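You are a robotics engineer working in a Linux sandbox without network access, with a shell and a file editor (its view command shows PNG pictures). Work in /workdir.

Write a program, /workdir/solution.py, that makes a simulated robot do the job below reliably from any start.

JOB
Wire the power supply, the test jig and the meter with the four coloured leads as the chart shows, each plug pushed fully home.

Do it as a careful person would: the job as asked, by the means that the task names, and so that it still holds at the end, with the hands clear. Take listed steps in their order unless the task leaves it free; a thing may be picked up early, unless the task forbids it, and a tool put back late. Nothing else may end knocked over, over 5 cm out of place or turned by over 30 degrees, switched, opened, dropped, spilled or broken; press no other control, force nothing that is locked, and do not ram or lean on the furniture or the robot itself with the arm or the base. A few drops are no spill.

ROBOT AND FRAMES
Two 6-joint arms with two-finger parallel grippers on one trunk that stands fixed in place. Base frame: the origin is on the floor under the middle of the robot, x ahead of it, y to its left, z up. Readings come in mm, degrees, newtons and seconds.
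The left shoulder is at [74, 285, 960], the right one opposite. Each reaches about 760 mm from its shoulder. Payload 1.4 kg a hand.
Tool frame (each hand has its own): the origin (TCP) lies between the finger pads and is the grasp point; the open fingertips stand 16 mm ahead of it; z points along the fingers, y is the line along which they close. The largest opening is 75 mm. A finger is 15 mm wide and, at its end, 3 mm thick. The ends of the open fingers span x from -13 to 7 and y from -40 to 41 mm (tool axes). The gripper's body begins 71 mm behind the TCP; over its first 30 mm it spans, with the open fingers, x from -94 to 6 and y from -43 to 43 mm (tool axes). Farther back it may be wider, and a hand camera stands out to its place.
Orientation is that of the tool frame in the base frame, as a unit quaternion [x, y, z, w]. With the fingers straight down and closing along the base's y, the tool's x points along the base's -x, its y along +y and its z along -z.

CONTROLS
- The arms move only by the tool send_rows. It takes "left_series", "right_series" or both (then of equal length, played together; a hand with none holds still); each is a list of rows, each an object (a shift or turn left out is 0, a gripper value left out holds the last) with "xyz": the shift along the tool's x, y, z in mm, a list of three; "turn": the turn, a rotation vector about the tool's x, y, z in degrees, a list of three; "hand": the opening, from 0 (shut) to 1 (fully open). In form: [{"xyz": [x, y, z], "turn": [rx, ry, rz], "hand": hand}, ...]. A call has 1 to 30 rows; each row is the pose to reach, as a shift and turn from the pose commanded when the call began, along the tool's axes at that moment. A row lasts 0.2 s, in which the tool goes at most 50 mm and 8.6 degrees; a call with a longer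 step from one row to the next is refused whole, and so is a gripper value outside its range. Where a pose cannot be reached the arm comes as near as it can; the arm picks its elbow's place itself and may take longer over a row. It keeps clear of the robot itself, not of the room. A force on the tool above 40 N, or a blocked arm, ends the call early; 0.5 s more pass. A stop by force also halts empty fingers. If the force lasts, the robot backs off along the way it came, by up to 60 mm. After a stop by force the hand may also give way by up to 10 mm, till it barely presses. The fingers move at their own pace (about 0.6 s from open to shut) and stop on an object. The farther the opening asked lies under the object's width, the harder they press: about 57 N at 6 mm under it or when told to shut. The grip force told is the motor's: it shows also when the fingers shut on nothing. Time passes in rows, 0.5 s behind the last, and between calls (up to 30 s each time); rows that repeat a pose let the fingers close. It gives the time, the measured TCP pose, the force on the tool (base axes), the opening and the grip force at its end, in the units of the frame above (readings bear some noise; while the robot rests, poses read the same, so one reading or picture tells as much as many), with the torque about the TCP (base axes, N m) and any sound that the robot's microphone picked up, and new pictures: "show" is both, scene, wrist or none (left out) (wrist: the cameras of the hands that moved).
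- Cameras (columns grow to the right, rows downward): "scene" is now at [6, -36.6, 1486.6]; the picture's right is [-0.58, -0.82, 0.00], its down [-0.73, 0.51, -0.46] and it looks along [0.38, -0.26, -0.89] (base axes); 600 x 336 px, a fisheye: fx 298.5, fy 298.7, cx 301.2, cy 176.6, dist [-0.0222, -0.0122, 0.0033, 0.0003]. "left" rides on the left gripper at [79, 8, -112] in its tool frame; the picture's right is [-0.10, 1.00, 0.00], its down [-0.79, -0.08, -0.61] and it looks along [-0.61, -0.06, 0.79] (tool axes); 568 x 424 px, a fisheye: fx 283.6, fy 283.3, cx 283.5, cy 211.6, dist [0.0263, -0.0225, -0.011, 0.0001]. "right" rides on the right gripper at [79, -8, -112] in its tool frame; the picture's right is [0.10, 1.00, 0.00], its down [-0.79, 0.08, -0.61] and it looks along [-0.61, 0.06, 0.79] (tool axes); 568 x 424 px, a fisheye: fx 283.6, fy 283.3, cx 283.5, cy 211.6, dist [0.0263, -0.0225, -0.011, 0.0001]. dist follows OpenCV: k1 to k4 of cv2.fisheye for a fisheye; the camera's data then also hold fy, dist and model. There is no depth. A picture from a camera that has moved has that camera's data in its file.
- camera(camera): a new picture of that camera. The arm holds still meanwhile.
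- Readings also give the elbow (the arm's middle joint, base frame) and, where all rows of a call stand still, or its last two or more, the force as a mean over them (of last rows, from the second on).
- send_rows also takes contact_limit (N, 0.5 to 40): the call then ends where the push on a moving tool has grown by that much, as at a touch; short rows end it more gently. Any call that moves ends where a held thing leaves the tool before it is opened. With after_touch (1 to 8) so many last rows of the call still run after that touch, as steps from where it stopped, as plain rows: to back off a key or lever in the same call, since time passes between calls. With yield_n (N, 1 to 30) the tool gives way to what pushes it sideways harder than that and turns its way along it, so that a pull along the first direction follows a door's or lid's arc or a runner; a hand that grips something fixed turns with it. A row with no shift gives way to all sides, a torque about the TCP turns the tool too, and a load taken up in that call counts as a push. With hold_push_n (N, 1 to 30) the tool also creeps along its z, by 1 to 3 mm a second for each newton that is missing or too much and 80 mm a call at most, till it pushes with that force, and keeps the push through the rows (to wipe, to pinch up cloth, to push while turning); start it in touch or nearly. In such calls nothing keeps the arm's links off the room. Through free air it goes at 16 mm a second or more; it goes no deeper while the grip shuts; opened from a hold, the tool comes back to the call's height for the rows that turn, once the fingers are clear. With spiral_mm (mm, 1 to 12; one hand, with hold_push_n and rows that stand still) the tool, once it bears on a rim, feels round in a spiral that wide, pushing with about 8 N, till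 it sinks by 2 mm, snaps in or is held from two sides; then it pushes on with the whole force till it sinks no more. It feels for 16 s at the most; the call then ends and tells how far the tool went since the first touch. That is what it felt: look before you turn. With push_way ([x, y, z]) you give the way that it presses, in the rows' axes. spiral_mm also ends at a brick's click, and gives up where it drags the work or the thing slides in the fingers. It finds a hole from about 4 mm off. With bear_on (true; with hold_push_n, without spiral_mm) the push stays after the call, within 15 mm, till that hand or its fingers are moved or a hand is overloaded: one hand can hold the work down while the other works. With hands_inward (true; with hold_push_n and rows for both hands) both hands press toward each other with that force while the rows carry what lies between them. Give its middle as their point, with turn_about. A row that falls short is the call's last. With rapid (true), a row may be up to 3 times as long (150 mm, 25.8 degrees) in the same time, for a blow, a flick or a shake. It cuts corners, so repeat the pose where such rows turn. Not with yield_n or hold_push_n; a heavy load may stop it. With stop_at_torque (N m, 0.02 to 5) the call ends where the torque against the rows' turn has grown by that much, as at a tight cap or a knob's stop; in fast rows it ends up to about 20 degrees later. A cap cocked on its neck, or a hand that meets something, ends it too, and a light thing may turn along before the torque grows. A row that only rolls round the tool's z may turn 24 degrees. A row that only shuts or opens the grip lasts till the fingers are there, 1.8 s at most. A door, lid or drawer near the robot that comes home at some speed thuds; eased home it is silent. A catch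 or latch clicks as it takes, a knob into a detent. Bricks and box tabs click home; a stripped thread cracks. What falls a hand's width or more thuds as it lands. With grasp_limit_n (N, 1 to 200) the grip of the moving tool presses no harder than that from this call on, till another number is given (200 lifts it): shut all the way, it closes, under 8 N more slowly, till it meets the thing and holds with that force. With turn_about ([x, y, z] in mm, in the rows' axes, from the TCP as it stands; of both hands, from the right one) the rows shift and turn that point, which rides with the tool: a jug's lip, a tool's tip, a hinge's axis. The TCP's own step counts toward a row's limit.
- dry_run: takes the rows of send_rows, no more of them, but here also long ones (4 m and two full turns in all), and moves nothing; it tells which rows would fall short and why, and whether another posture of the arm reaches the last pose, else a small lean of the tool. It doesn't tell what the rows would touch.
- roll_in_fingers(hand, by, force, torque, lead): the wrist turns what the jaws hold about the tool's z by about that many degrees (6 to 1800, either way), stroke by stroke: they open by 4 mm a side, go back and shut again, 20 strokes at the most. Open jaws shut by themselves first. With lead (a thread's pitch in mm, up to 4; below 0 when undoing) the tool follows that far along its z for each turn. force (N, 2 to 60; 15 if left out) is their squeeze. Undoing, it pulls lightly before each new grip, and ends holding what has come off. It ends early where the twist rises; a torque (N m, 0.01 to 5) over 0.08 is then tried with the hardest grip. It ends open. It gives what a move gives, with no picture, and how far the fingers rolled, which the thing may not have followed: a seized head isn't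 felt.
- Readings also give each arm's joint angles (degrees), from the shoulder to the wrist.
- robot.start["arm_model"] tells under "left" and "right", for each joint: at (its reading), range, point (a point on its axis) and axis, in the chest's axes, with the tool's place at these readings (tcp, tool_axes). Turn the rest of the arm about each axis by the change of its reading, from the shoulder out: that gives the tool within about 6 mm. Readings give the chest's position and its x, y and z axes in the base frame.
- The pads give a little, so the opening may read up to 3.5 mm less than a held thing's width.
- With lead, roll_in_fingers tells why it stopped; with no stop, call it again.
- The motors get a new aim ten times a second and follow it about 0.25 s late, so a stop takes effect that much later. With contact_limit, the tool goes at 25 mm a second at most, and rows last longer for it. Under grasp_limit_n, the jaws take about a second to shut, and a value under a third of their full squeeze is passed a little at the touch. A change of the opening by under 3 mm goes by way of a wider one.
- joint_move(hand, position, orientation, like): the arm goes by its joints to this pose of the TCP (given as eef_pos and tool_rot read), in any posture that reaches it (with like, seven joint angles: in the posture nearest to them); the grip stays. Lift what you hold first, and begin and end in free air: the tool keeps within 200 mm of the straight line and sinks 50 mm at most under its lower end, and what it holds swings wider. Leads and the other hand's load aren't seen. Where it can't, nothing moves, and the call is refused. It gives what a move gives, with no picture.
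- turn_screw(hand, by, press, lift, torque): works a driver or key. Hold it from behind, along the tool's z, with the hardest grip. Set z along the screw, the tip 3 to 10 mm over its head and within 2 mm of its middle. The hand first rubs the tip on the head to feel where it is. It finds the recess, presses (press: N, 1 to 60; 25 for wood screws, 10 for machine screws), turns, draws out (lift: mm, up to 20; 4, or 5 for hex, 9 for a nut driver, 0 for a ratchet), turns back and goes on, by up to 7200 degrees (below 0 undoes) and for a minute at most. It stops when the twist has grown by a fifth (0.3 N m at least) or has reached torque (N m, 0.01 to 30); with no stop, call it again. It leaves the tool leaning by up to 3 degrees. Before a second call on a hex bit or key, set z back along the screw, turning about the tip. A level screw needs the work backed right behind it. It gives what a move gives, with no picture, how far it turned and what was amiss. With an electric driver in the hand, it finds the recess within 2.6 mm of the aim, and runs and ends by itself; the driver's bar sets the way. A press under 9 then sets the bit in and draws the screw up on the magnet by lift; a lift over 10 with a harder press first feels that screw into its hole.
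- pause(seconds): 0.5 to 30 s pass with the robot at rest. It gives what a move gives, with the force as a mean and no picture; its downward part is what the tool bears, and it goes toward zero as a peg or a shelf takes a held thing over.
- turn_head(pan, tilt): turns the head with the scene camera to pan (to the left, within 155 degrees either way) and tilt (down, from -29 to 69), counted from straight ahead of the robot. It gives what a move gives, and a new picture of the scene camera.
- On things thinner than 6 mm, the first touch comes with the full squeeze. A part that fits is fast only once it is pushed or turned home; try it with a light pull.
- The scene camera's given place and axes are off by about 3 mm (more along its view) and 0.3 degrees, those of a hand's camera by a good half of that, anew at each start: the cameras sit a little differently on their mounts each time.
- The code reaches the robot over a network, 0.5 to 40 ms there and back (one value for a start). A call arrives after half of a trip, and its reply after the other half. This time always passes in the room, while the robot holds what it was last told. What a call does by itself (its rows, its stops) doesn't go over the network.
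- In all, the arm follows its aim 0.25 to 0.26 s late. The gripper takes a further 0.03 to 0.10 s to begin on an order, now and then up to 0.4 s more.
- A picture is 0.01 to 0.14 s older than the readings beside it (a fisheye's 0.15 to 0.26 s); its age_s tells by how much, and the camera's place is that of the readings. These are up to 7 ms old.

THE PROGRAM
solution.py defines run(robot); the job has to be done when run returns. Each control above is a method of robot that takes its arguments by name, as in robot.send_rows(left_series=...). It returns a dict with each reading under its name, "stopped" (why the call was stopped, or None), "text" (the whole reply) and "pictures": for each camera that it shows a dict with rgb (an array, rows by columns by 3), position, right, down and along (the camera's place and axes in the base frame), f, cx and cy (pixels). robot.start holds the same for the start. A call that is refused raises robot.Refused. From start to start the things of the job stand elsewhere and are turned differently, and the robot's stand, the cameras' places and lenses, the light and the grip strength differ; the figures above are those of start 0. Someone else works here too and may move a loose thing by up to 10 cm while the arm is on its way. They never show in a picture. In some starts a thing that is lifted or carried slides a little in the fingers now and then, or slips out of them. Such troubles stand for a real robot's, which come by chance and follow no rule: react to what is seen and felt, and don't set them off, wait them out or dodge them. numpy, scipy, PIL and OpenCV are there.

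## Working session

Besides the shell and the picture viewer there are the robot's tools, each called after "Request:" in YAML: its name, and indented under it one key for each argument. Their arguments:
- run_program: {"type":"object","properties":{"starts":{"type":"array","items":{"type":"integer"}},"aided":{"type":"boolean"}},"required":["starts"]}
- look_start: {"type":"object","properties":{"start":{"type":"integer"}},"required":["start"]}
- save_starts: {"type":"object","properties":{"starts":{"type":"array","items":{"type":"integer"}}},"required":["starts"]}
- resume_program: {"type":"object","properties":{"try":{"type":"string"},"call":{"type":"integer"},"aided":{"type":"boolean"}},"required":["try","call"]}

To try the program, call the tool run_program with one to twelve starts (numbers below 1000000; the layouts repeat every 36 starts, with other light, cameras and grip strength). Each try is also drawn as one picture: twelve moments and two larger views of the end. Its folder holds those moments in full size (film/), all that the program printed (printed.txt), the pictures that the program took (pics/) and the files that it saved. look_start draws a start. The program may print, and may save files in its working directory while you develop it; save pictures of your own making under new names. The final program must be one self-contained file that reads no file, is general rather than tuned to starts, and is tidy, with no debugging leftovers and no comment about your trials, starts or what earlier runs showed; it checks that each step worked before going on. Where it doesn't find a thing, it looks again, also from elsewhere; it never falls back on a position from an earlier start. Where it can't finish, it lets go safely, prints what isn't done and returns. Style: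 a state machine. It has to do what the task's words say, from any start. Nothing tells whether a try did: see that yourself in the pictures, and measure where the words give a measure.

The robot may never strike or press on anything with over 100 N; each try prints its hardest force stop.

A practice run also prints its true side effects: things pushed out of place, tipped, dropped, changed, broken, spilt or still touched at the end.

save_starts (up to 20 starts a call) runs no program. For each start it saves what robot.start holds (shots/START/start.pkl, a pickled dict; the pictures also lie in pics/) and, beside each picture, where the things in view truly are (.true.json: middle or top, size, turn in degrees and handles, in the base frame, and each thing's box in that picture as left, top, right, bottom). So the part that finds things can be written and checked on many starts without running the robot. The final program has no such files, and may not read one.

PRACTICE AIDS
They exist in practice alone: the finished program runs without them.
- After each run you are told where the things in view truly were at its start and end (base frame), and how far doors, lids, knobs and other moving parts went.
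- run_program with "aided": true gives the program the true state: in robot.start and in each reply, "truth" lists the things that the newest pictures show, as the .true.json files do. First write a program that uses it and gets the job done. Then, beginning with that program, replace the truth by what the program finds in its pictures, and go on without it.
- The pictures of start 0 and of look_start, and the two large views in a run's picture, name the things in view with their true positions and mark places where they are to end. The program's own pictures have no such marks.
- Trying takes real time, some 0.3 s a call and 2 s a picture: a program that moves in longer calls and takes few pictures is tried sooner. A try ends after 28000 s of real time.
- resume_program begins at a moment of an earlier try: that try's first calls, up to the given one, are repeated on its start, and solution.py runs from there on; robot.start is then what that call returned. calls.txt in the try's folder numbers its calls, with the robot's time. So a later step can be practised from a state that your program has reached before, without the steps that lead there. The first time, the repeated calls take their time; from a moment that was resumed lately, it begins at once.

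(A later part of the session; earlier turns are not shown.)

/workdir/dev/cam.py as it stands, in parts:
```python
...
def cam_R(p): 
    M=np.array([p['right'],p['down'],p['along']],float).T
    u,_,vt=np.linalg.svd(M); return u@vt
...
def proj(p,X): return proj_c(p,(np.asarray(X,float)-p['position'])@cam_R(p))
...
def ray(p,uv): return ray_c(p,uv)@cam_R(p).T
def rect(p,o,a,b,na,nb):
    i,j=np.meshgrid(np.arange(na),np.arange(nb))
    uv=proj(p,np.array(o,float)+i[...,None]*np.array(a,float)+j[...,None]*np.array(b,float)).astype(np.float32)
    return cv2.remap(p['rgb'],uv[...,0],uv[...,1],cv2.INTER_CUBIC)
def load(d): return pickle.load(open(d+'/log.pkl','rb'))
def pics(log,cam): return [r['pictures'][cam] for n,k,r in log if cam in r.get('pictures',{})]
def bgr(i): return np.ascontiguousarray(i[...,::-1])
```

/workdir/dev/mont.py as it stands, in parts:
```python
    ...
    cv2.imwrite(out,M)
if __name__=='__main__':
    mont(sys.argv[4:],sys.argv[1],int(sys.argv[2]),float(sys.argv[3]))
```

View /workdir/v/a.png

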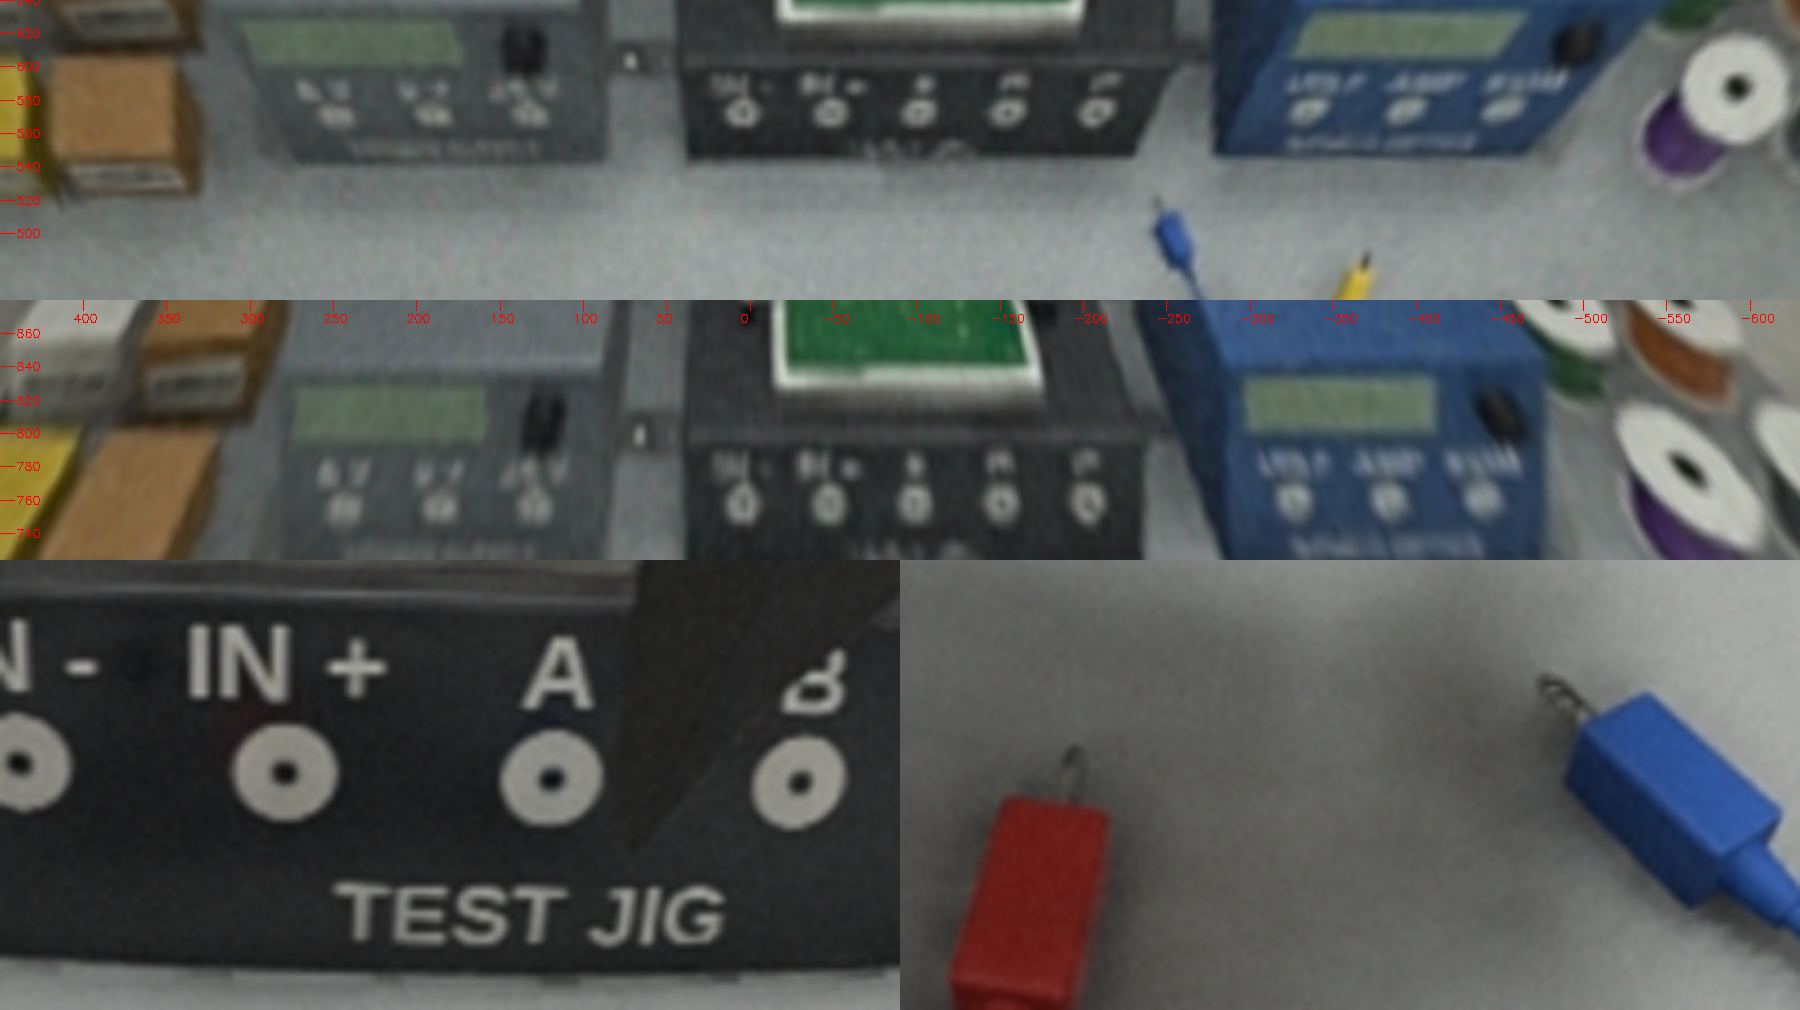

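```bash
cd /workdir; cat > dev/kin.py <<'E'
import numpy as np
from scipy.spatial.transform import Rotation as Rot
def expm(w): return Rot.from_rotvec(w).as_matrix()
def logm(M): return Rot.from_matrix(M).as_rotvec()
class Kin:
    IDX=[0,1,3,4,5,6]
    def __init__(s,start,h):
        m=start['arm_model'][h]; C=np.array(start['chest axes']).T; c=np.array(start['chest position'])
        C=np.eye(3); c=np.array([0,0,960.])
        s.q0=np.radians(np.array(m['at'])[s.IDX]); s.lim=np.radians(np.array(m['range'])[s.IDX])
        s.pt=np.array(m['point'])[s.IDX]@C.T+c; s.ax=np.array(m['axis'])[s.IDX]@C.T; s.ax/=np.linalg.norm(s.ax,axis=1)[:,None]
        s.p0=C@np.array(m['tcp'])+c; u,_,vt=np.linalg.svd(C@np.array(m['tool_axes']).T); s.R0=u@vt
    def fk(s,q,jac=False):
        M=np.eye(3); t=np.zeros(3); A=[];P=[]
        for i in range(6):
            A.append(M@s.ax[i]); P.append(M@s.pt[i]+t)
            E=expm(s.ax[i]*(q[i]-s.q0[i])); t=t+M@(s.pt[i]-E@s.pt[i]); M=M@E
        p=M@s.p0+t; Rm=M@s.R0
        if not jac: return p,Rm
        A=np.array(A);P=np.array(P)
        return p,Rm,np.vstack([np.cross(A,p-P).T,A.T])
    def ik(s,p,Rm,q):
        q=np.array(q,float)
        for _ in range(40):
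            p1,R1,J=s.fk(q,True); e=np.r_[p-p1,logm(Rm@R1.T)*200]; J[3:]*=200
            d=np.linalg.solve(J.T@J+np.eye(6)*10,J.T@e); q+=d*min(1,0.3/max(np.abs(d).max(),1e-9))
            if np.abs(d).max()<1e-6: break
        return q
E
cat > dev/base.py <<'E'
import math, pickle, time
def tool_rot(yaw, pitch, roll=0.0):
    down=np.array([[-1.,0,0],[0,1,0],[0,0,-1]])
    return (Rot.from_euler('z',yaw,degrees=True)*Rot.from_euler('x',roll,degrees=True)*Rot.from_euler('y',-pitch,degrees=True)).as_matrix()@down

class R:
    def __init__(s,robot):
        s.robot=robot; s.last=robot.start; s.log=[('start',{},robot.start)]
        s.kin={h:Kin(robot.start,h) for h in ('left','right')}
        s.cmd={h:s.pose(h) for h in ('left','right')}
    def call(s,name,**kw):
        r=getattr(s.robot,name)(**kw)
        r['cmd']=dict(s.cmd)
        s.log.append((name,kw,r))
        if 'left_eef_pos' in r: s.last=r
        return r
    def pose(s,h):
        return np.array(s.last[h+'_eef_pos']),Rot.from_quat(s.last[h+'_tool_rot']).as_matrix()
    def q(s,h):
        return s.kin[h].ik(*s.pose(h),np.radians(np.array(s.last[h+'_joint angles'])[Kin.IDX]))
    def qc(s,h):
        return s.kin[h].ik(*s.cmd[h],s.q(h))
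    def rows(s,h,p,Rm,hand=None,step=30,n=None):
        p0,R0=s.cmd[h]
        d=R0.T@(np.array(p,float)-p0); w=Rot.from_matrix(R0.T@Rm).as_rotvec(degrees=True)
        n=n or max(1,int(math.ceil(max(np.linalg.norm(d)/step,np.linalg.norm(w)/6))))
        out=[]
        for i in range(1,n+1):
            r={'xyz':(d*i/n).tolist(),'turn':(w*i/n).tolist()}
            if hand is not None: r['hand']=hand
            out.append(r)
        s.cmd[h]=(np.array(p,float),Rm)
        return out
    def go(s,h,p,Rm,hand=None,step=30,n=None,**kw):
        return s.call('send_rows',**{h+'_series':s.rows(h,p,Rm,hand,step,n)},**kw)
    def jm(s,h,p,Rm):
        s.cmd[h]=(np.array(p,float),Rm)
        return s.call('joint_move',hand=h,position=list(map(float,p)),orientation=Rot.from_matrix(Rm).as_quat().tolist())
    def save(s):
        pickle.dump(s.log,open('log.pkl','wb'))
E
cat > dev/e3.py <<'E'
def run(robot):
    r=R(robot)
    try:
        r.call('send_rows',left_series=r.rows('left',[200,520,1000],tool_rot(45,0),n=25),right_series=r.rows('right',[200,-520,1000],tool_rot(-45,0),n=25))
        a=r.call('turn_head',pan=0,tilt=55)
        h='left'
        a=r.jm(h,[440,60,850],tool_rot(0,30)); print(a['text'][:300])
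        r.go(h,[470,60,820],tool_rot(0,30))
        q0=r.qc(h)
        for j in range(6):
            for d in [4,0,-0.5,-1,-1.5,-2,-2.5,-3,-2,-1,-0.5,0,0.5,1,0]:
                q=q0.copy(); q[j]+=np.radians(d)
                a=r.go(h,*r.kin[h].fk(q),n=2,show='wrist' if d in(4,-3,1,-1) else 'none')
                a['tag']=(j,d)
        r.call('pause',seconds=3)
    finally:
        r.save()
E
cat dev/kin.py dev/base.py dev/e3.py > solution.py
```

```text
(no output)
```

Request:
run_program:
  starts: [1]

```text
start 1: the program ran to its end; ended at 97 s after 95 calls; force stops 0; side effects: none; picture: runs/006_start1/film.png
truly, at the start (base frame, mm): black test lead middle [351.0, 235.0, 743.0]; black plug middle [482.0, 265.0, 746.0], turned -111.0 degrees; black plug middle [428.0, 125.0, 746.0], turned -111.0 degrees; red test lead middle [284.0, -26.0, 744.0]; red plug middle [384.0, 62.0, 746.0], turned -84.0 degrees; red plug middle [406.0, -85.0, 746.0], turned -82.0 degrees; blue test lead middle [309.0, -54.0, 743.0]; blue plug middle [440.0, -17.0, 746.0], turned -107.0 degrees; blue plug middle [390.0, -159.0, 746.0], turned -108.0 degrees; yellow test lead middle [310.0, -240.0, 743.0]; yellow plug middle [444.0, -234.0, 746.0], turned -121.0 degrees; yellow plug middle [366.0, -362.0, 746.0], turned -121.0 degrees
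truly, at the end (base frame, mm): black test lead middle [351.0, 235.0, 743.0]; black plug middle [482.0, 265.0, 746.0], turned -111.0 degrees; black plug middle [428.0, 125.0, 746.0], turned -111.0 degrees; red test lead middle [284.0, -26.0, 744.0]; red plug middle [384.0, 62.0, 746.0], turned -84.0 degrees; red plug middle [406.0, -85.0, 746.0], turned -82.0 degrees; blue test lead middle [309.0, -54.0, 743.0]; blue plug middle [440.0, -17.0, 746.0], turned -107.0 degrees; blue plug middle [390.0, -159.0, 746.0], turned -108.0 degrees; yellow test lead middle [310.0, -240.0, 743.0]; yellow plug middle [444.0, -234.0, 746.0], turned -121.0 degrees; yellow plug middle [366.0, -362.0, 746.0], turned -121.0 degrees; carton of crimps middle [545.0, 460.0, 760.0], turned -91.0 degrees; spool of grey wire middle [545.0, -545.0, 763.0], turned -90.0 degrees; spool of purple wire middle [545.0, -460.0, 763.0], turned -90.0 degrees; carton of ferrules middle [630.0, 460.0, 770.0], turned -87.0 degrees
t: 8.5
left_eef_pos: [436.1, 55.1, 859.9]
left_tool_rot: [0.021, 0.967, -0.009, 0.253]
left_ft_force: [0.3, -2.1, 2.9]
left_ft_torque: [0.07, 0.17, -0.12]
left_opening: 74.9
left_gripper_force: 0.0
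left_joint angles: [36.0, 29.0, 0.0, 97.6, 28.2, 105.4, 30.1]
left_elbow: [179.9, 213.0, 1190.9]
right
```

```bash
cd /workdir; python3 - <<'E'
import sys; sys.path.insert(0,'dev')
from cam import *; from kin import *
np.set_printoptions(precision=2,suppress=True,linewidth=200)
L=load('runs/006_start1'); K=Kin(L[0][2],'left'); h='left'
for n,k,r in L:
    if 'left_eef_pos' not in r or 'cmd' not in r: continue
    qr=np.radians(np.array(r[h+'_joint angles'])[Kin.IDX]); p=np.array(r[h+'_eef_pos']); M=Rot.from_quat(r[h+'_tool_rot']).as_matrix()
    q=K.ik(p,M,qr); qc=K.ik(*r['cmd'][h],q); _,_,J=K.fk(q,True); J[:3]/=1000
    tau=J.T@np.r_[r[h+'_ft_force'],r[h+'_ft_torque']]
    t=r.get('tag')
    if t is None: print(n,'ik-read',np.degrees(q-qr),'cmd-q',np.degrees(qc-q),'tau',tau)
    else:
        j=t[0]
        if t[1]==4: print('\nJ',j,end=': ')
        print('%.1f>%.2f/%.2f/%.2f'%(t[1],np.degrees(q[j])-np.degrees(qc[j])+t[1],np.degrees(qc[j]-q[j]),tau[j]),end=' ')
E
```

```text
send_rows ik-read [ 0.03  0.05 -0.02  0.12  0.03  0.07] cmd-q [-0.45  0.97 -1.3  -0.23 -0.62 -1.  ] tau [ 0.21  0.84  2.25  1.24 -0.22  0.15]
turn_head ik-read [ 0.05 -0.04  0.01  0.03  0.06 -0.06] cmd-q [-0.48  1.07 -1.33 -0.13 -0.66 -0.76] tau [-0.15  0.76  2.5   1.53  0.03  0.15]
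joint_move ik-read [-0.02 -0.12  0.11 -0.09 -0.05 -0.07] cmd-q [-0.36  1.04  0.94 -1.81  1.58  1.79] tau [ 0.84 -1.21 -1.18 -0.36 -0.3  -0.04]
send_rows ik-read [ 0.01  0.01  0.   -0.1  -0.05  0.01] cmd-q [-0.38  0.85 -0.79 -1.94 -0.3  -0.95] tau [ 0.15  1.36  3.16  2.14 -0.09 -0.09]

J 0: 4.0>3.87/0.13/0.03 0.0>0.16/-0.16/-0.54 -0.5>0.04/-0.54/0.53 -1.0>-0.63/-0.37/0.00 -1.5>-1.08/-0.42/0.04 -2.0>-1.58/-0.42/-0.07 -2.5>-2.09/-0.41/0.40 -3.0>-2.53/-0.47/0.38 -2.0>-2.20/0.20/-0.66 -1.0>-1.48/0.48/-0.17 -0.5>-0.89/0.39/-0.68 0.0>-0.40/0.40/-1.17 0.5>0.11/0.39/-0.57 1.0>0.71/0.29/-0.72 0.0>0.31/-0.31/-0.13 
J 1: 4.0>2.39/1.61/-1.15 0.0>2.11/-2.11/1.06 -0.5>1.22/-1.72/1.12 -1.0>1.00/-2.00/1.81 -1.5>0.23/-1.73/1.42 -2.0>-0.12/-1.88/1.23 -2.5>-0.76/-1.74/1.00 -3.0>-1.10/-1.90/0.94 -2.0>-1.10/-0.90/0.54 -1.0>-1.09/0.09/0.51 -0.5>-1.08/0.58/0.26 0.0>-1.04/1.04/0.31 0.5>-0.98/1.48/-0.67 1.0>-0.48/1.48/-0.29 0.0>-0.52/0.52/0.23 
J 2: 4.0>3.70/0.30/-1.53 0.0>0.34/-0.34/1.82 -0.5>0.16/-0.66/2.92 -1.0>0.05/-1.05/2.39 -1.5>-0.67/-0.83/2.65 -2.0>-0.77/-1.23/2.65 -2.5>-1.63/-0.87/1.69 -3.0>-2.21/-0.79/3.20 -2.0>-2.18/0.18/0.07 -1.0>-2.26/1.26/-1.30 -0.5>-0.82/0.32/-1.15 0.0>-0.65/0.65/-1.72 0.5>-0.46/0.96/-0.58 1.0>0.88/0.12/-1.63 0.0>0.72/-0.72/0.93 
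J 3: 4.0>2.69/1.31/0.63 0.0>1.43/-1.43/0.92 -0.5>0.54/-1.04/0.99 -1.0>-0.37/-0.63/0.00 -1.5>-0.39/-1.11/1.22 -2.0>-0.56/-1.44/1.31 -2.5>-1.51/-0.99/0.42 -3.0>-1.46/-1.54/1.69 -2.0>-1.55/-0.45/0.45 -1.0>-1.57/0.57/1.19 -0.5>-1.32/0.82/1.46 0.0>-0.97/0.97/0.92 0.5>-0.79/1.29/0.16 1.0>-0.05/1.05/0.76 0.0>0.15/-0.15/1.49 
J 4: 4.0>2.65/1.35/-0.24 0.0>1.09/-1.09/0.09 -0.5>0.32/-0.82/0.17 -1.0>-0.40/-0.60/0.13 -1.5>-0.68/-0.82/0.04 -2.0>-1.34/-0.66/0.05 -2.5>-1.65/-0.85/0.07 -3.0>-2.29/-0.71/0.07 -2.0>-2.30/0.30/-0.14 -1.0>-1.94/0.94/0.16 -0.5>-1.50/1.00/0.05 0.0>-1.20/1.20/0.03 0.5>-0.38/0.88/-0.15 1.0>0.03/0.97/-0.02 0.0>0.11/-0.11/0.03 
J 5: 4.0>2.63/1.37/-0.18 0.0>1.19/-1.19/-0.02 -0.5>0.62/-1.12/0.09 -1.0>0.20/-1.20/0.09 -1.5>-0.27/-1.23/0.02 -2.0>-0.96/-1.04/0.02 -2.5>-1.39/-1.11/0.13 -3.0>-1.94/-1.06/-0.01 -2.0>-1.97/-0.03/-0.04 -1.0>-1.87/0.87/-0.10 -0.5>-1.34/0.84/-0.15 0.0>-0.98/0.98/-0.14 0.5>-0.62/1.12/-0.19 1.0>0.32/0.68/-0.12 0.0>0.30/-0.30/-0.06 pause ik-read [ 0.    0.07 -0.12  0.03  0.04 -0.04] cmd-q [-0.07  0.29 -0.07 -0.26 -0.09 -0.29] tau [ 0.25  0.09  0.36  0.28 -0.06 -0.  ]
```

View /workdir/runs/006_start1/film.png

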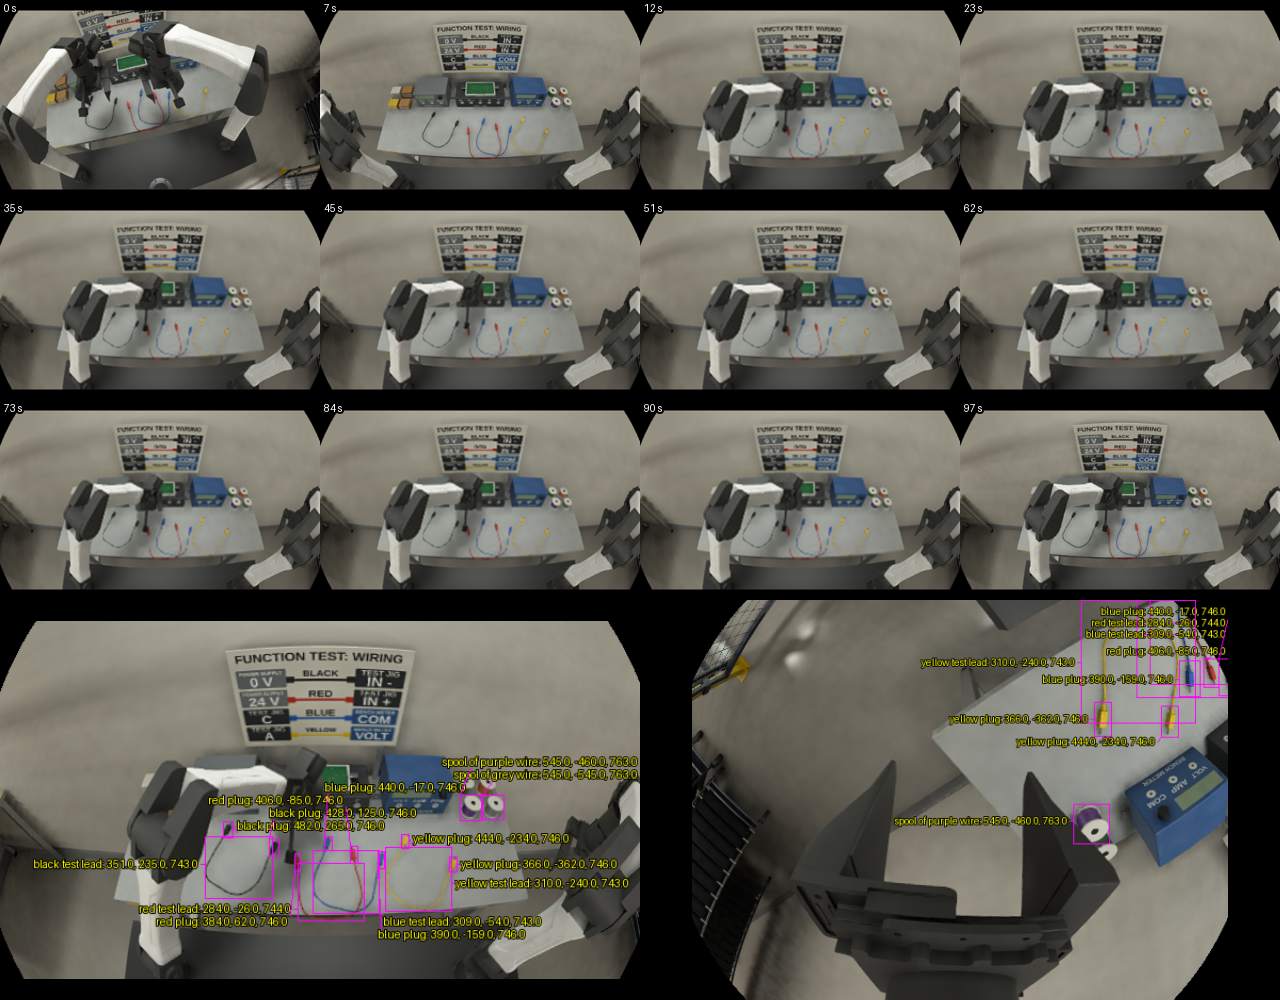

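```bash
cd /workdir; python3 - <<'E'
import sys; sys.path.insert(0,'dev')
from cam import *; from kin import *
np.set_printoptions(precision=2,suppress=True,linewidth=200)
L=load('runs/006_start1'); K=Kin(L[0][2],'left'); h='left'
i=0
for n,k,r in L:
    if 'left_eef_pos' not in r or 'cmd' not in r: continue
    qr=np.radians(np.array(r[h+'_joint angles'])[Kin.IDX]); p=np.array(r[h+'_eef_pos']); M=Rot.from_quat(r[h+'_tool_rot']).as_matrix()
    q=K.ik(p,M,qr); qc=K.ik(*r['cmd'][h],q)
    i+=1
    if i%3==1: print(r['t'],r.get('tag'),np.degrees(qc-q),r['left_ft_force'],r['right_eef_pos'])
E
```

```text
5.5 None [-0.45  0.97 -1.3  -0.23 -0.62 -1.  ] [-2.3, -5.5, -4.4] [195.9, -514.1, 999.6]
9.4 None [-0.38  0.85 -0.79 -1.94 -0.3  -0.95] [-7.7, 3.9, -0.1] [195.6, -514.8, 999.6]
12.2 (0, -0.5) [-0.54  0.88 -0.56 -0.7  -0.24 -0.64] [-7.3, 2.9, 0.5] [195.7, -515.1, 999.8]
15.0 (0, -2) [-0.42  0.71 -0.38 -0.72 -0.25 -0.55] [-5.0, 2.6, -0.1] [195.8, -515.3, 999.9]
17.8 (0, -2) [ 0.2   0.71 -0.26 -0.88 -0.33 -0.63] [-4.2, 3.7, 0.7] [196.1, -515.5, 1000.0]
20.6 (0, 0) [ 0.4   0.76 -0.37 -0.77 -0.22 -0.56] [-5.0, 5.6, 0.3] [196.1, -515.8, 1000.2]
23.4 (0, 0) [-0.31  0.8  -0.47 -0.58 -0.23 -0.53] [-4.7, 2.9, -0.4] [196.0, -516.0, 1000.4]
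26.2 (1, -0.5) [-0.21 -1.72 -0.45  0.08 -0.3  -0.5 ] [1.8, -2.6, -3.6] [196.1, -516.2, 1000.4]
28.9 (1, -2) [-0.16 -1.88 -0.35  0.01 -0.19 -0.5 ] [2.6, -2.6, -3.9] [196.2, -516.4, 1000.5]
31.7 (1, -2) [-0.12 -0.9  -0.29 -0.   -0.14 -0.44] [0.9, -0.7, -1.6] [196.3, -516.5, 1000.6]
34.5 (1, 0) [-0.12  1.04 -0.3   0.01 -0.24 -0.43] [-2.9, 1.9, 0.3] [196.6, -516.9, 1000.6]
37.3 (1, 0) [-0.11  0.52 -0.26 -0.03 -0.16 -0.39] [-2.2, 0.9, 0.1] [196.6, -517.1, 1000.6]
40.5 (2, -0.5) [-0.1   0.46 -0.66 -0.07 -0.16 -0.38] [-7.3, 4.5, -0.1] [196.7, -517.2, 1000.7]
43.3 (2, -2) [-0.11  0.5  -1.23  0.06 -0.21 -0.46] [-5.4, 4.1, -1.3] [196.8, -517.3, 1000.8]
46.1 (2, -2) [-0.13  0.45  0.18  0.01 -0.21 -0.4 ] [-1.2, -0.5, 0.5] [196.6, -517.1, 1001.0]
49.0 (2, 0) [-0.08  0.42  0.65 -0.16 -0.18 -0.38] [2.7, -2.5, 1.7] [196.7, -517.2, 1001.1]
51.8 (2, 0) [-0.15  0.51 -0.72  0.03 -0.34 -0.46] [-1.8, 2.3, 0.0] [196.8, -517.3, 1001.1]
54.5 (3, -0.5) [-0.09  0.48 -0.64 -1.04 -0.25 -0.37] [-3.4, 1.6, -0.4] [196.8, -517.4, 1001.1]
57.3 (3, -2) [-0.11  0.43 -0.57 -1.44 -0.27 -0.34] [-4.4, 2.9, 0.1] [196.9, -517.5, 1001.1]
60.1 (3, -2) [-0.04  0.43 -0.48 -0.45 -0.14 -0.38] [-1.9, -0.4, -0.9] [197.1, -517.7, 1001.0]
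62.9 (3, 0) [-0.1   0.44 -0.5   0.97 -0.19 -0.39] [-3.8, 2.5, -0.1] [197.2, -517.8, 1001.0]
65.7 (3, 0) [-0.08  0.44 -0.48 -0.15 -0.14 -0.31] [-5.3, 3.5, -0.6] [197.2, -517.9, 1001.0]
68.5 (4, -0.5) [-0.1   0.43 -0.47 -0.14 -0.82 -0.4 ] [-3.4, 2.2, 0.7] [197.3, -518.0, 1001.0]
71.3 (4, -2) [-0.07  0.39 -0.37 -0.2  -0.66 -0.4 ] [-3.4, 1.8, 0.4] [197.3, -518.0, 1001.0]
74.1 (4, -2) [-0.12  0.33 -0.24 -0.26  0.3  -0.32] [-2.8, 1.4, 0.0] [197.4, -518.1, 1001.0]
76.8 (4, 0) [ 0.    0.36 -0.27 -0.18  1.2  -0.29] [-4.5, 3.6, -0.4] [197.4, -518.2, 1001.0]
79.6 (4, 0) [-0.12  0.36 -0.29 -0.12 -0.11 -0.34] [-4.0, 2.7, -0.3] [197.5, -518.2, 1001.0]
82.4 (5, -0.5) [-0.17  0.37 -0.26 -0.19 -0.19 -1.12] [-1.6, 0.9, 0.3] [197.4, -518.3, 1001.1]
85.2 (5, -2) [-0.11  0.43 -0.31 -0.11 -0.02 -1.04] [-2.6, 1.9, 0.7] [197.4, -518.3, 1001.1]
88.0 (5, -2) [-0.06  0.37 -0.23 -0.17 -0.08 -0.03] [-0.7, 0.9, -0.8] [197.5, -518.4, 1001.1]
90.8 (5, 0) [-0.11  0.37 -0.2  -0.22 -0.11  0.98] [-1.7, 1.3, 0.6] [197.5, -518.4, 1001.1]
93.6 (5, 0) [-0.08  0.3  -0.1  -0.23 -0.1  -0.3 ] [-1.4, 1.5, 0.7] [197.5, -518.5, 1001.1]
```

```bash
cd /workdir; cat > dev/loc0.py <<'E'
import sys; sys.path.insert(0,'/workdir/dev')
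from cam import *; from kin import *
from scipy.optimize import least_squares
SY=np.array([335,280,225,100,50,0,-50,-100,-225,-280,-335.])
def ring_kernel(res):
    n=int(15/res); y,x=np.mgrid[-n:n+1,-n:n+1]*res; r=np.hypot(x,y)
    k=np.zeros_like(r); a=(r>3.5)&(r<8.5); b=r<2; c=(r>11.5)&(r<14)
    k[a]=1/a.sum(); k[b]=-0.4/b.sum(); k[c]=-0.6/c.sum()
    return k.astype(np.float32),[m.astype(np.float32)/m.sum() for m in (a,b,c)]
def withpose(p,pos,M):
    q=dict(p); q['position']=np.array(pos); q['right'],q['down'],q['along']=M.T; return q
def rings(p,X,Y,Z=778):
    res=1.0
    im=rect(p,[X,Y+420,Z+90],[0,-res,0],[0,0,-res],840,180).astype(np.float32).min(2)
    im=np.log(im+15)
    k,(a,b,c)=ring_kernel(res)
    A,B,C=[cv2.filter2D(im,-1,m) for m in (a,b,c)]
    V=np.sqrt(np.maximum(cv2.filter2D(im*im,-1,a)-A*A,0))
    S=np.minimum(A-B,A-C)-1.0*V
    mx=cv2.dilate(S,np.ones((21,21))); v,u=np.nonzero((S==mx)&(S>0.08))
    P=np.c_[np.full(len(u),X),Y+420-u*res,Z+90-v*res]
    return proj(p,P),S[v,u],P
def fit(p,uv,P,w=1.0):
    R0=cam_R(p); p0=p['position']
    def f(x):
        q=withpose(p,p0+x[:3],expm(x[3:])@R0)
        return np.r_[(proj(q,P)-uv).ravel(),x[:3]/15*w,x[3:]/0.07*w]
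    x=least_squares(f,np.zeros(6),loss='soft_l1').x
    return withpose(p,p0+x[:3],expm(x[3:])@R0),f(x)[:-6]
def coarse(p,X,Y,sy=SY):
    uv,s,P=rings(p,X,Y); best=None
    M=np.c_[np.full(11,X),Y+sy,np.full(11,778.)]
    R0=cam_R(p); rd=ray(p,uv); md=M-p['position']; md/=np.linalg.norm(md,axis=1)[:,None]
    for i in range(len(uv)):
      for j in range(11):
        if rd[i]@md[j]<np.cos(0.2): continue
        for k in range(i+1,len(uv)):
          for l in range(11):
            if l==j or rd[k]@md[l]<np.cos(0.2): continue
            if abs(np.arccos(rd[i]@rd[k])/np.arccos(md[j]@md[l])-1)>0.15: continue
            E=Rot.align_vectors([md[j],md[l]],[rd[i],rd[k]])[0]
            d=np.arccos(np.clip(E.apply(rd)@md.T,-1,1)); sc=(np.exp(-(d.min(1)/0.025)**2)*np.minimum(s,0.3)).sum()-0.1*(E.magnitude()/0.1)**2
            if best is None or sc>best[0]: best=(sc,d)
    if best is None: return None
    d=best[1]; ok=d.min(1)<0.04; idx=d.argmin(1)[ok]
    q,e=fit(p,uv[ok],M[idx])
    return q,idx,uv[ok],e
if __name__=='__main__':
    np.set_printoptions(precision=1,suppress=True,linewidth=200)
    L=load('runs/004_start0'); ims=[]
    for h in ('left','right'):
        for p in pics(L,h)[1:]:
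            q,idx,uv,e=coarse(p,545,-100)
            print(h,idx,np.abs(e).max(),q['position']-p['position'],np.degrees(logm(cam_R(q)@cam_R(p).T)))
            im=bgr(rect(q,[545,-100+420,880],[0,-0.45,0],[0,0,-0.45],1860,340))
            for y in range(-400,401,20):
                u=int((420-y)/0.45); cv2.line(im,(u,0),(u,10),(0,0,255),1)
                if y%100==0: cv2.putText(im,str(y),(u-10,22),0,0.4,(0,0,255),1)
            for z in range(740,880,20):
                v=int((880-z)/0.45); cv2.line(im,(0,v),(14,v),(0,0,255),1); cv2.putText(im,str(z),(16,v+4),0,0.4,(0,0,255),1)
            ims.append(im)
    cv2.imwrite('v/a.png',np.vstack([ims[i] for i in (1,5,3)]))
E
python3 dev/loc0.py
```

```text
left [1 2 3 4] 0.31542547381690156 [-0.3  6.6 -6.7] [-0.2  1.9  0.1]
left [6 5 4 3 1 0] 0.9672174085348502 [ 2.   5.1 -7.5] [2.2 1.7 0.4]
left [8 7 6 5 4 2 1 0] 2.9656771812373677 [ 1.1  7.7 -3.8] [ 2.7  0.9 -0.2]
right [10  9  8  7  6  5  4  3] 1.4002509060632065 [-2.4 -1.4  1.5] [ 2.2 -0.2 -1.3]
right [10  9  8  7  6  5  4  3  2  1] 1.9950302658687065 [0.2 2.1 1.4] [ 2.3 -0.4 -0.8]
right [9 8 7 6 5 4 3 2 1 0] 1.1916741542254954 [ 0.7  4.7 -0.7] [ 2.9  0.1 -0.9]
```

View /workdir/v/a.png

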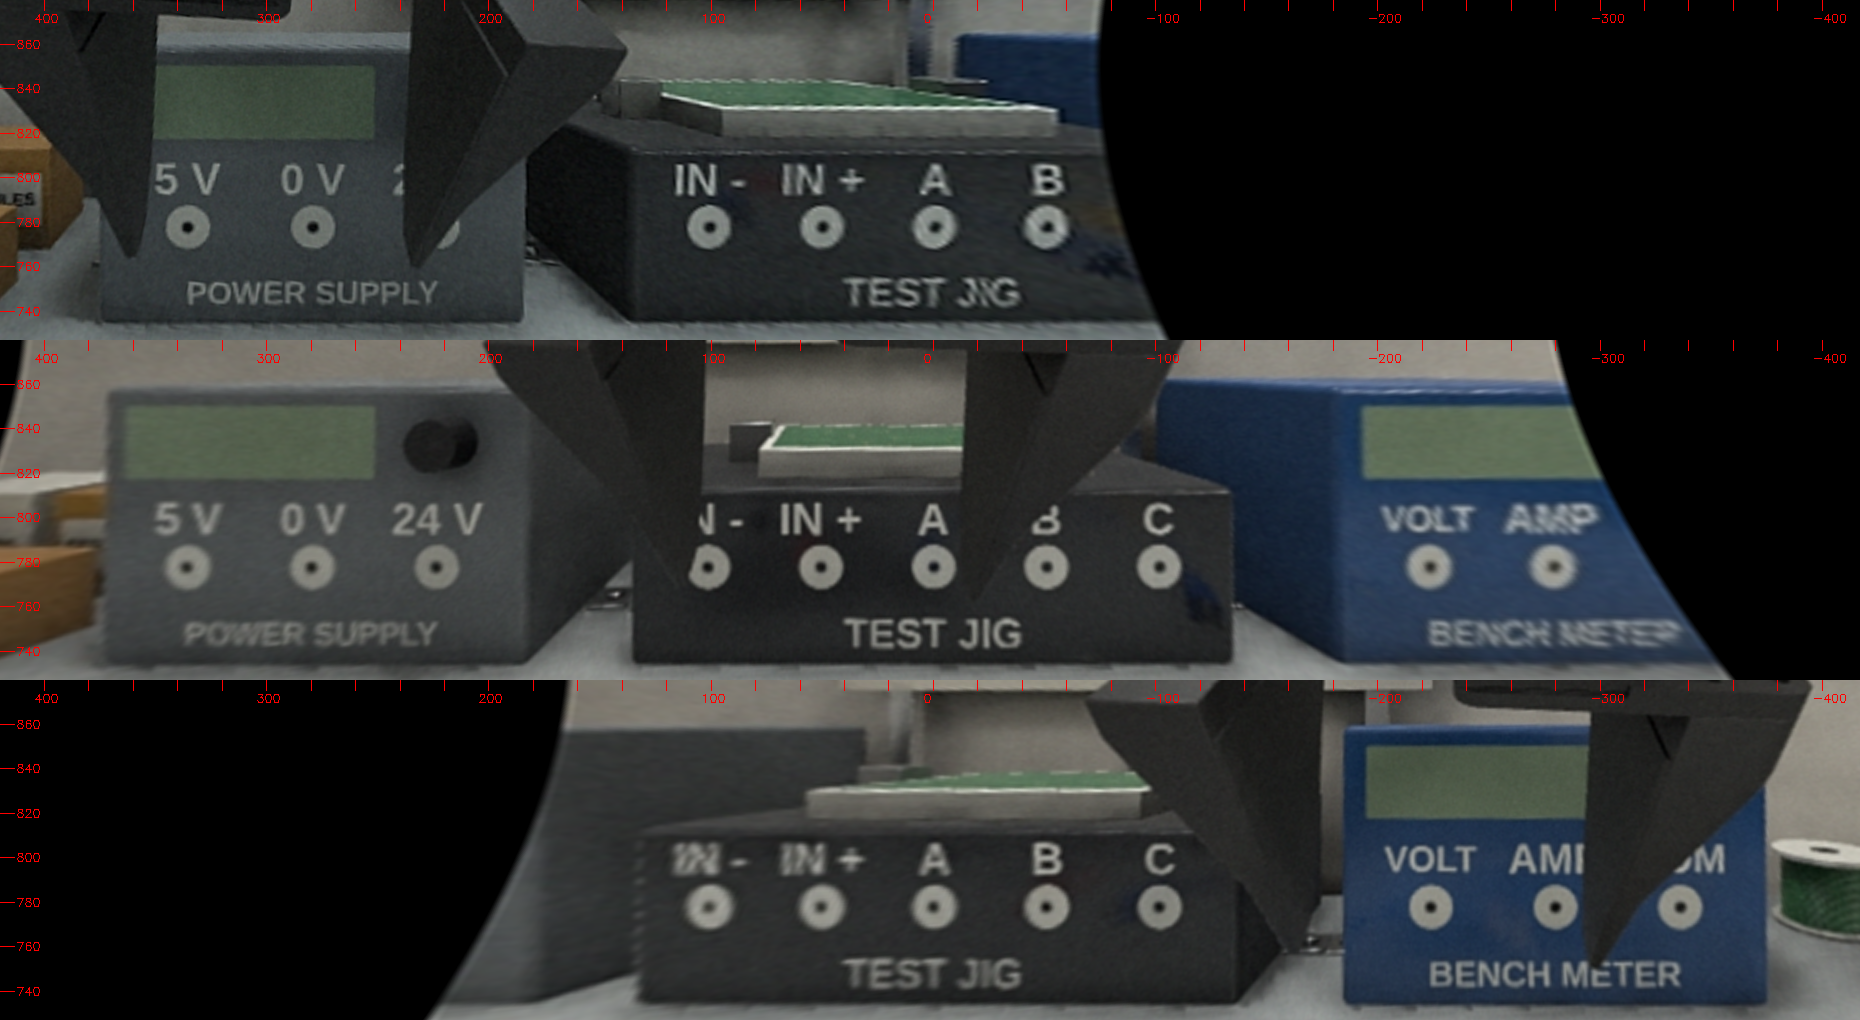

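```bash
cd /workdir; cat > dev/ba.py <<'E'
import sys; sys.path.insert(0,'/workdir/dev')
from loc0 import *
from scipy.ndimage import map_coordinates, gaussian_filter1d
NAMES='sc ss js mc ms r zb d0 d1 sd0 sd1 md0 md1 sx mx'.split()
G0=dict(sc=280,ss=55,js=50,mc=-280,ms=55,r=10,zb=-42,d0=39,d1=72,sd0=363,sd1=250,md0=-195,md1=-308,sx=0,mx=0)
def model(g):
    P=[];N=[];C=[]
    ys=[(g['sc']+g['ss']*i,g['sx']) for i in (1,0,-1)]+[(g['js']*i,0) for i in (2,1,0,-1,-2)]+[(g['mc']+g['ms']*i,g['mx']) for i in (1,0,-1)]
    for y,x in ys:
        for a in np.arange(16)*np.pi/8:
            P.append([x,y+g['r']*np.cos(a),g['r']*np.sin(a)]); N.append([0,-np.cos(a),-np.sin(a)]); C.append(0)
    for a,b,x in ((195,365,g['sx']),(-125,125,0),(-365,-195,g['mx'])):
        for y in np.arange(a,b+1,10): P.append([x,y,g['zb']]); N.append([0,0,-1]); C.append(1)
    for a,b,x in ((g['sd0'],g['sd1'],g['sx']),(g['md0'],g['md1'],g['mx'])):
        for t in np.linspace(.06,.94,12):
            P.append([x,a+(b-a)*t,g['d0']]); N.append([0,0,1]); C.append(2)
            P.append([x,a+(b-a)*t,g['d1']]); N.append([0,0,-1]); C.append(2)
        for t in np.linspace(.15,.85,5):
            z=g['d0']+(g['d1']-g['d0'])*t
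            P.append([x,a,z]); N.append([0,-1,0]); C.append(2)
            P.append([x,b,z]); N.append([0,1,0]); C.append(2)
    return np.array(P,float),np.array(N,float),np.array(C)
def measure(q,P,N,C,rng):
    uv=proj(q,P); T=np.cross(N,[1,0,0]); t=proj(q,P+T*.5)-uv; t/=np.linalg.norm(t,axis=1)[:,None]
    n=np.c_[-t[:,1],t[:,0]]; n*=np.sign(((proj(q,P+N*.5)-uv)*n).sum(1))[:,None]
    s=np.arange(-rng-2,rng+2.01,.5)
    im=q['rgb'].astype(np.float32); ch=[im.mean(2),im.mean(2),im[...,1]]
    pr=np.zeros((len(P),len(s)))
    for c in range(3):
        k=C==c
        for o in (-1,0,1):
            xy=uv[k,None]+s[None,:,None]*n[k,None]+o*t[k,None]
            pr[k]+=map_coordinates(ch[c],[xy[...,1],xy[...,0]],order=1)/3
    g=gaussian_filter1d(pr,1.6,axis=1,order=1)*2
    i=g[:,4:-4].argmax(1)+4; a=np.arange(len(P)); y0,y1,y2=g[a,i-1],g[a,i],g[a,i+1]
    off=s[i]+.5*.5*(y0-y2)/np.minimum(y0-2*y1+y2,-1e-6)
    ok=(y1>4)&(y1>=y0)&(y1>=y2)&(np.hypot(uv[:,0]-283,uv[:,1]-212)<290)&(uv.min(1)>5)&(uv[:,0]<562)&(uv[:,1]<418)
    return ok,uv+off[:,None]*n,n
def refine(q,O,g,its=(5,3,2)):
    P,N,C=model(g); P=P+O
    for rng in its:
        ok,m,n=measure(q,P,N,C,rng); R0=cam_R(q); p0=q['position']
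        f=lambda x:((proj(withpose(q,p0+x[:3],expm(x[3:]/100)@R0),P[ok])-m[ok])*n[ok]).sum(1)
        x=least_squares(f,np.zeros(6),loss='cauchy',f_scale=.5).x; e=f(x); q=withpose(q,p0+x[:3],expm(x[3:]/100)@R0)
    return q,(ok,m,n),e
if __name__=='__main__':
    np.set_printoptions(precision=2,suppress=True,linewidth=200)
    for d,X,Y in (('004_start0',545,-100),('006_start1',545,0)):
        L=load('runs/'+d); O=np.array([X,Y,782.]); Q=[]
        ps=pics(L,'left')[1:]+pics(L,'right')[1:]
        for p in ps[::(1 if len(ps)<9 else 3)]:
            q=coarse(p,X,Y)[0]; q['position']=q['position']+[0,0,4]; Q.append(q)
        g=dict(G0); names=[n for n in NAMES if n!='js']
        for it in range(2):
            Rr=[refine(q,O,g) for q in Q]; Q=[r[0] for r in Rr]
            def f(x):
                gg=dict(g); gg.update(zip(names,x[:len(names)])); P=model(gg)[0]+O; out=[]
                for k,(q,(ok,m,n),_) in enumerate(Rr):
                    y=x[len(names)+6*k:][:6]
                    out.append(((proj(withpose(q,q['position']+y[:3],expm(y[3:]/100)@cam_R(q)),P[ok])-m[ok])*n[ok]).sum(1))
                return np.concatenate(out)
            s=least_squares(f,np.r_[[g[n] for n in names],np.zeros(6*len(Q))],loss='cauchy',f_scale=.4,max_nfev=25)
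            g.update(zip(names,s.x[:len(names)]))
        print({k:round(float(v),2) for k,v in g.items()},np.median(np.abs(s.fun)))
E
python3 dev/ba.py
```

```text
{'sc': 275.0, 'ss': 54.97, 'js': 50.0, 'mc': -274.97, 'ms': 54.95, 'r': 9.55, 'zb': -43.1, 'd0': 38.9, 'd1': 71.18, 'sd0': 358.78, 'sd1': 248.29, 'md0': -191.12, 'md1': -301.82, 'sx': -0.15, 'mx': -0.15} 0.06436530034261355
{'sc': 274.72, 'ss': 54.88, 'js': 50.0, 'mc': -274.88, 'ms': 54.92, 'r': 9.63, 'zb': -42.63, 'd0': 38.82, 'd1': 71.24, 'sd0': 357.78, 'sd1': 236.51, 'md0': -191.32, 'md1': -302.93, 'sx': -0.35, 'mx': -0.11} 0.07484905903693848
```

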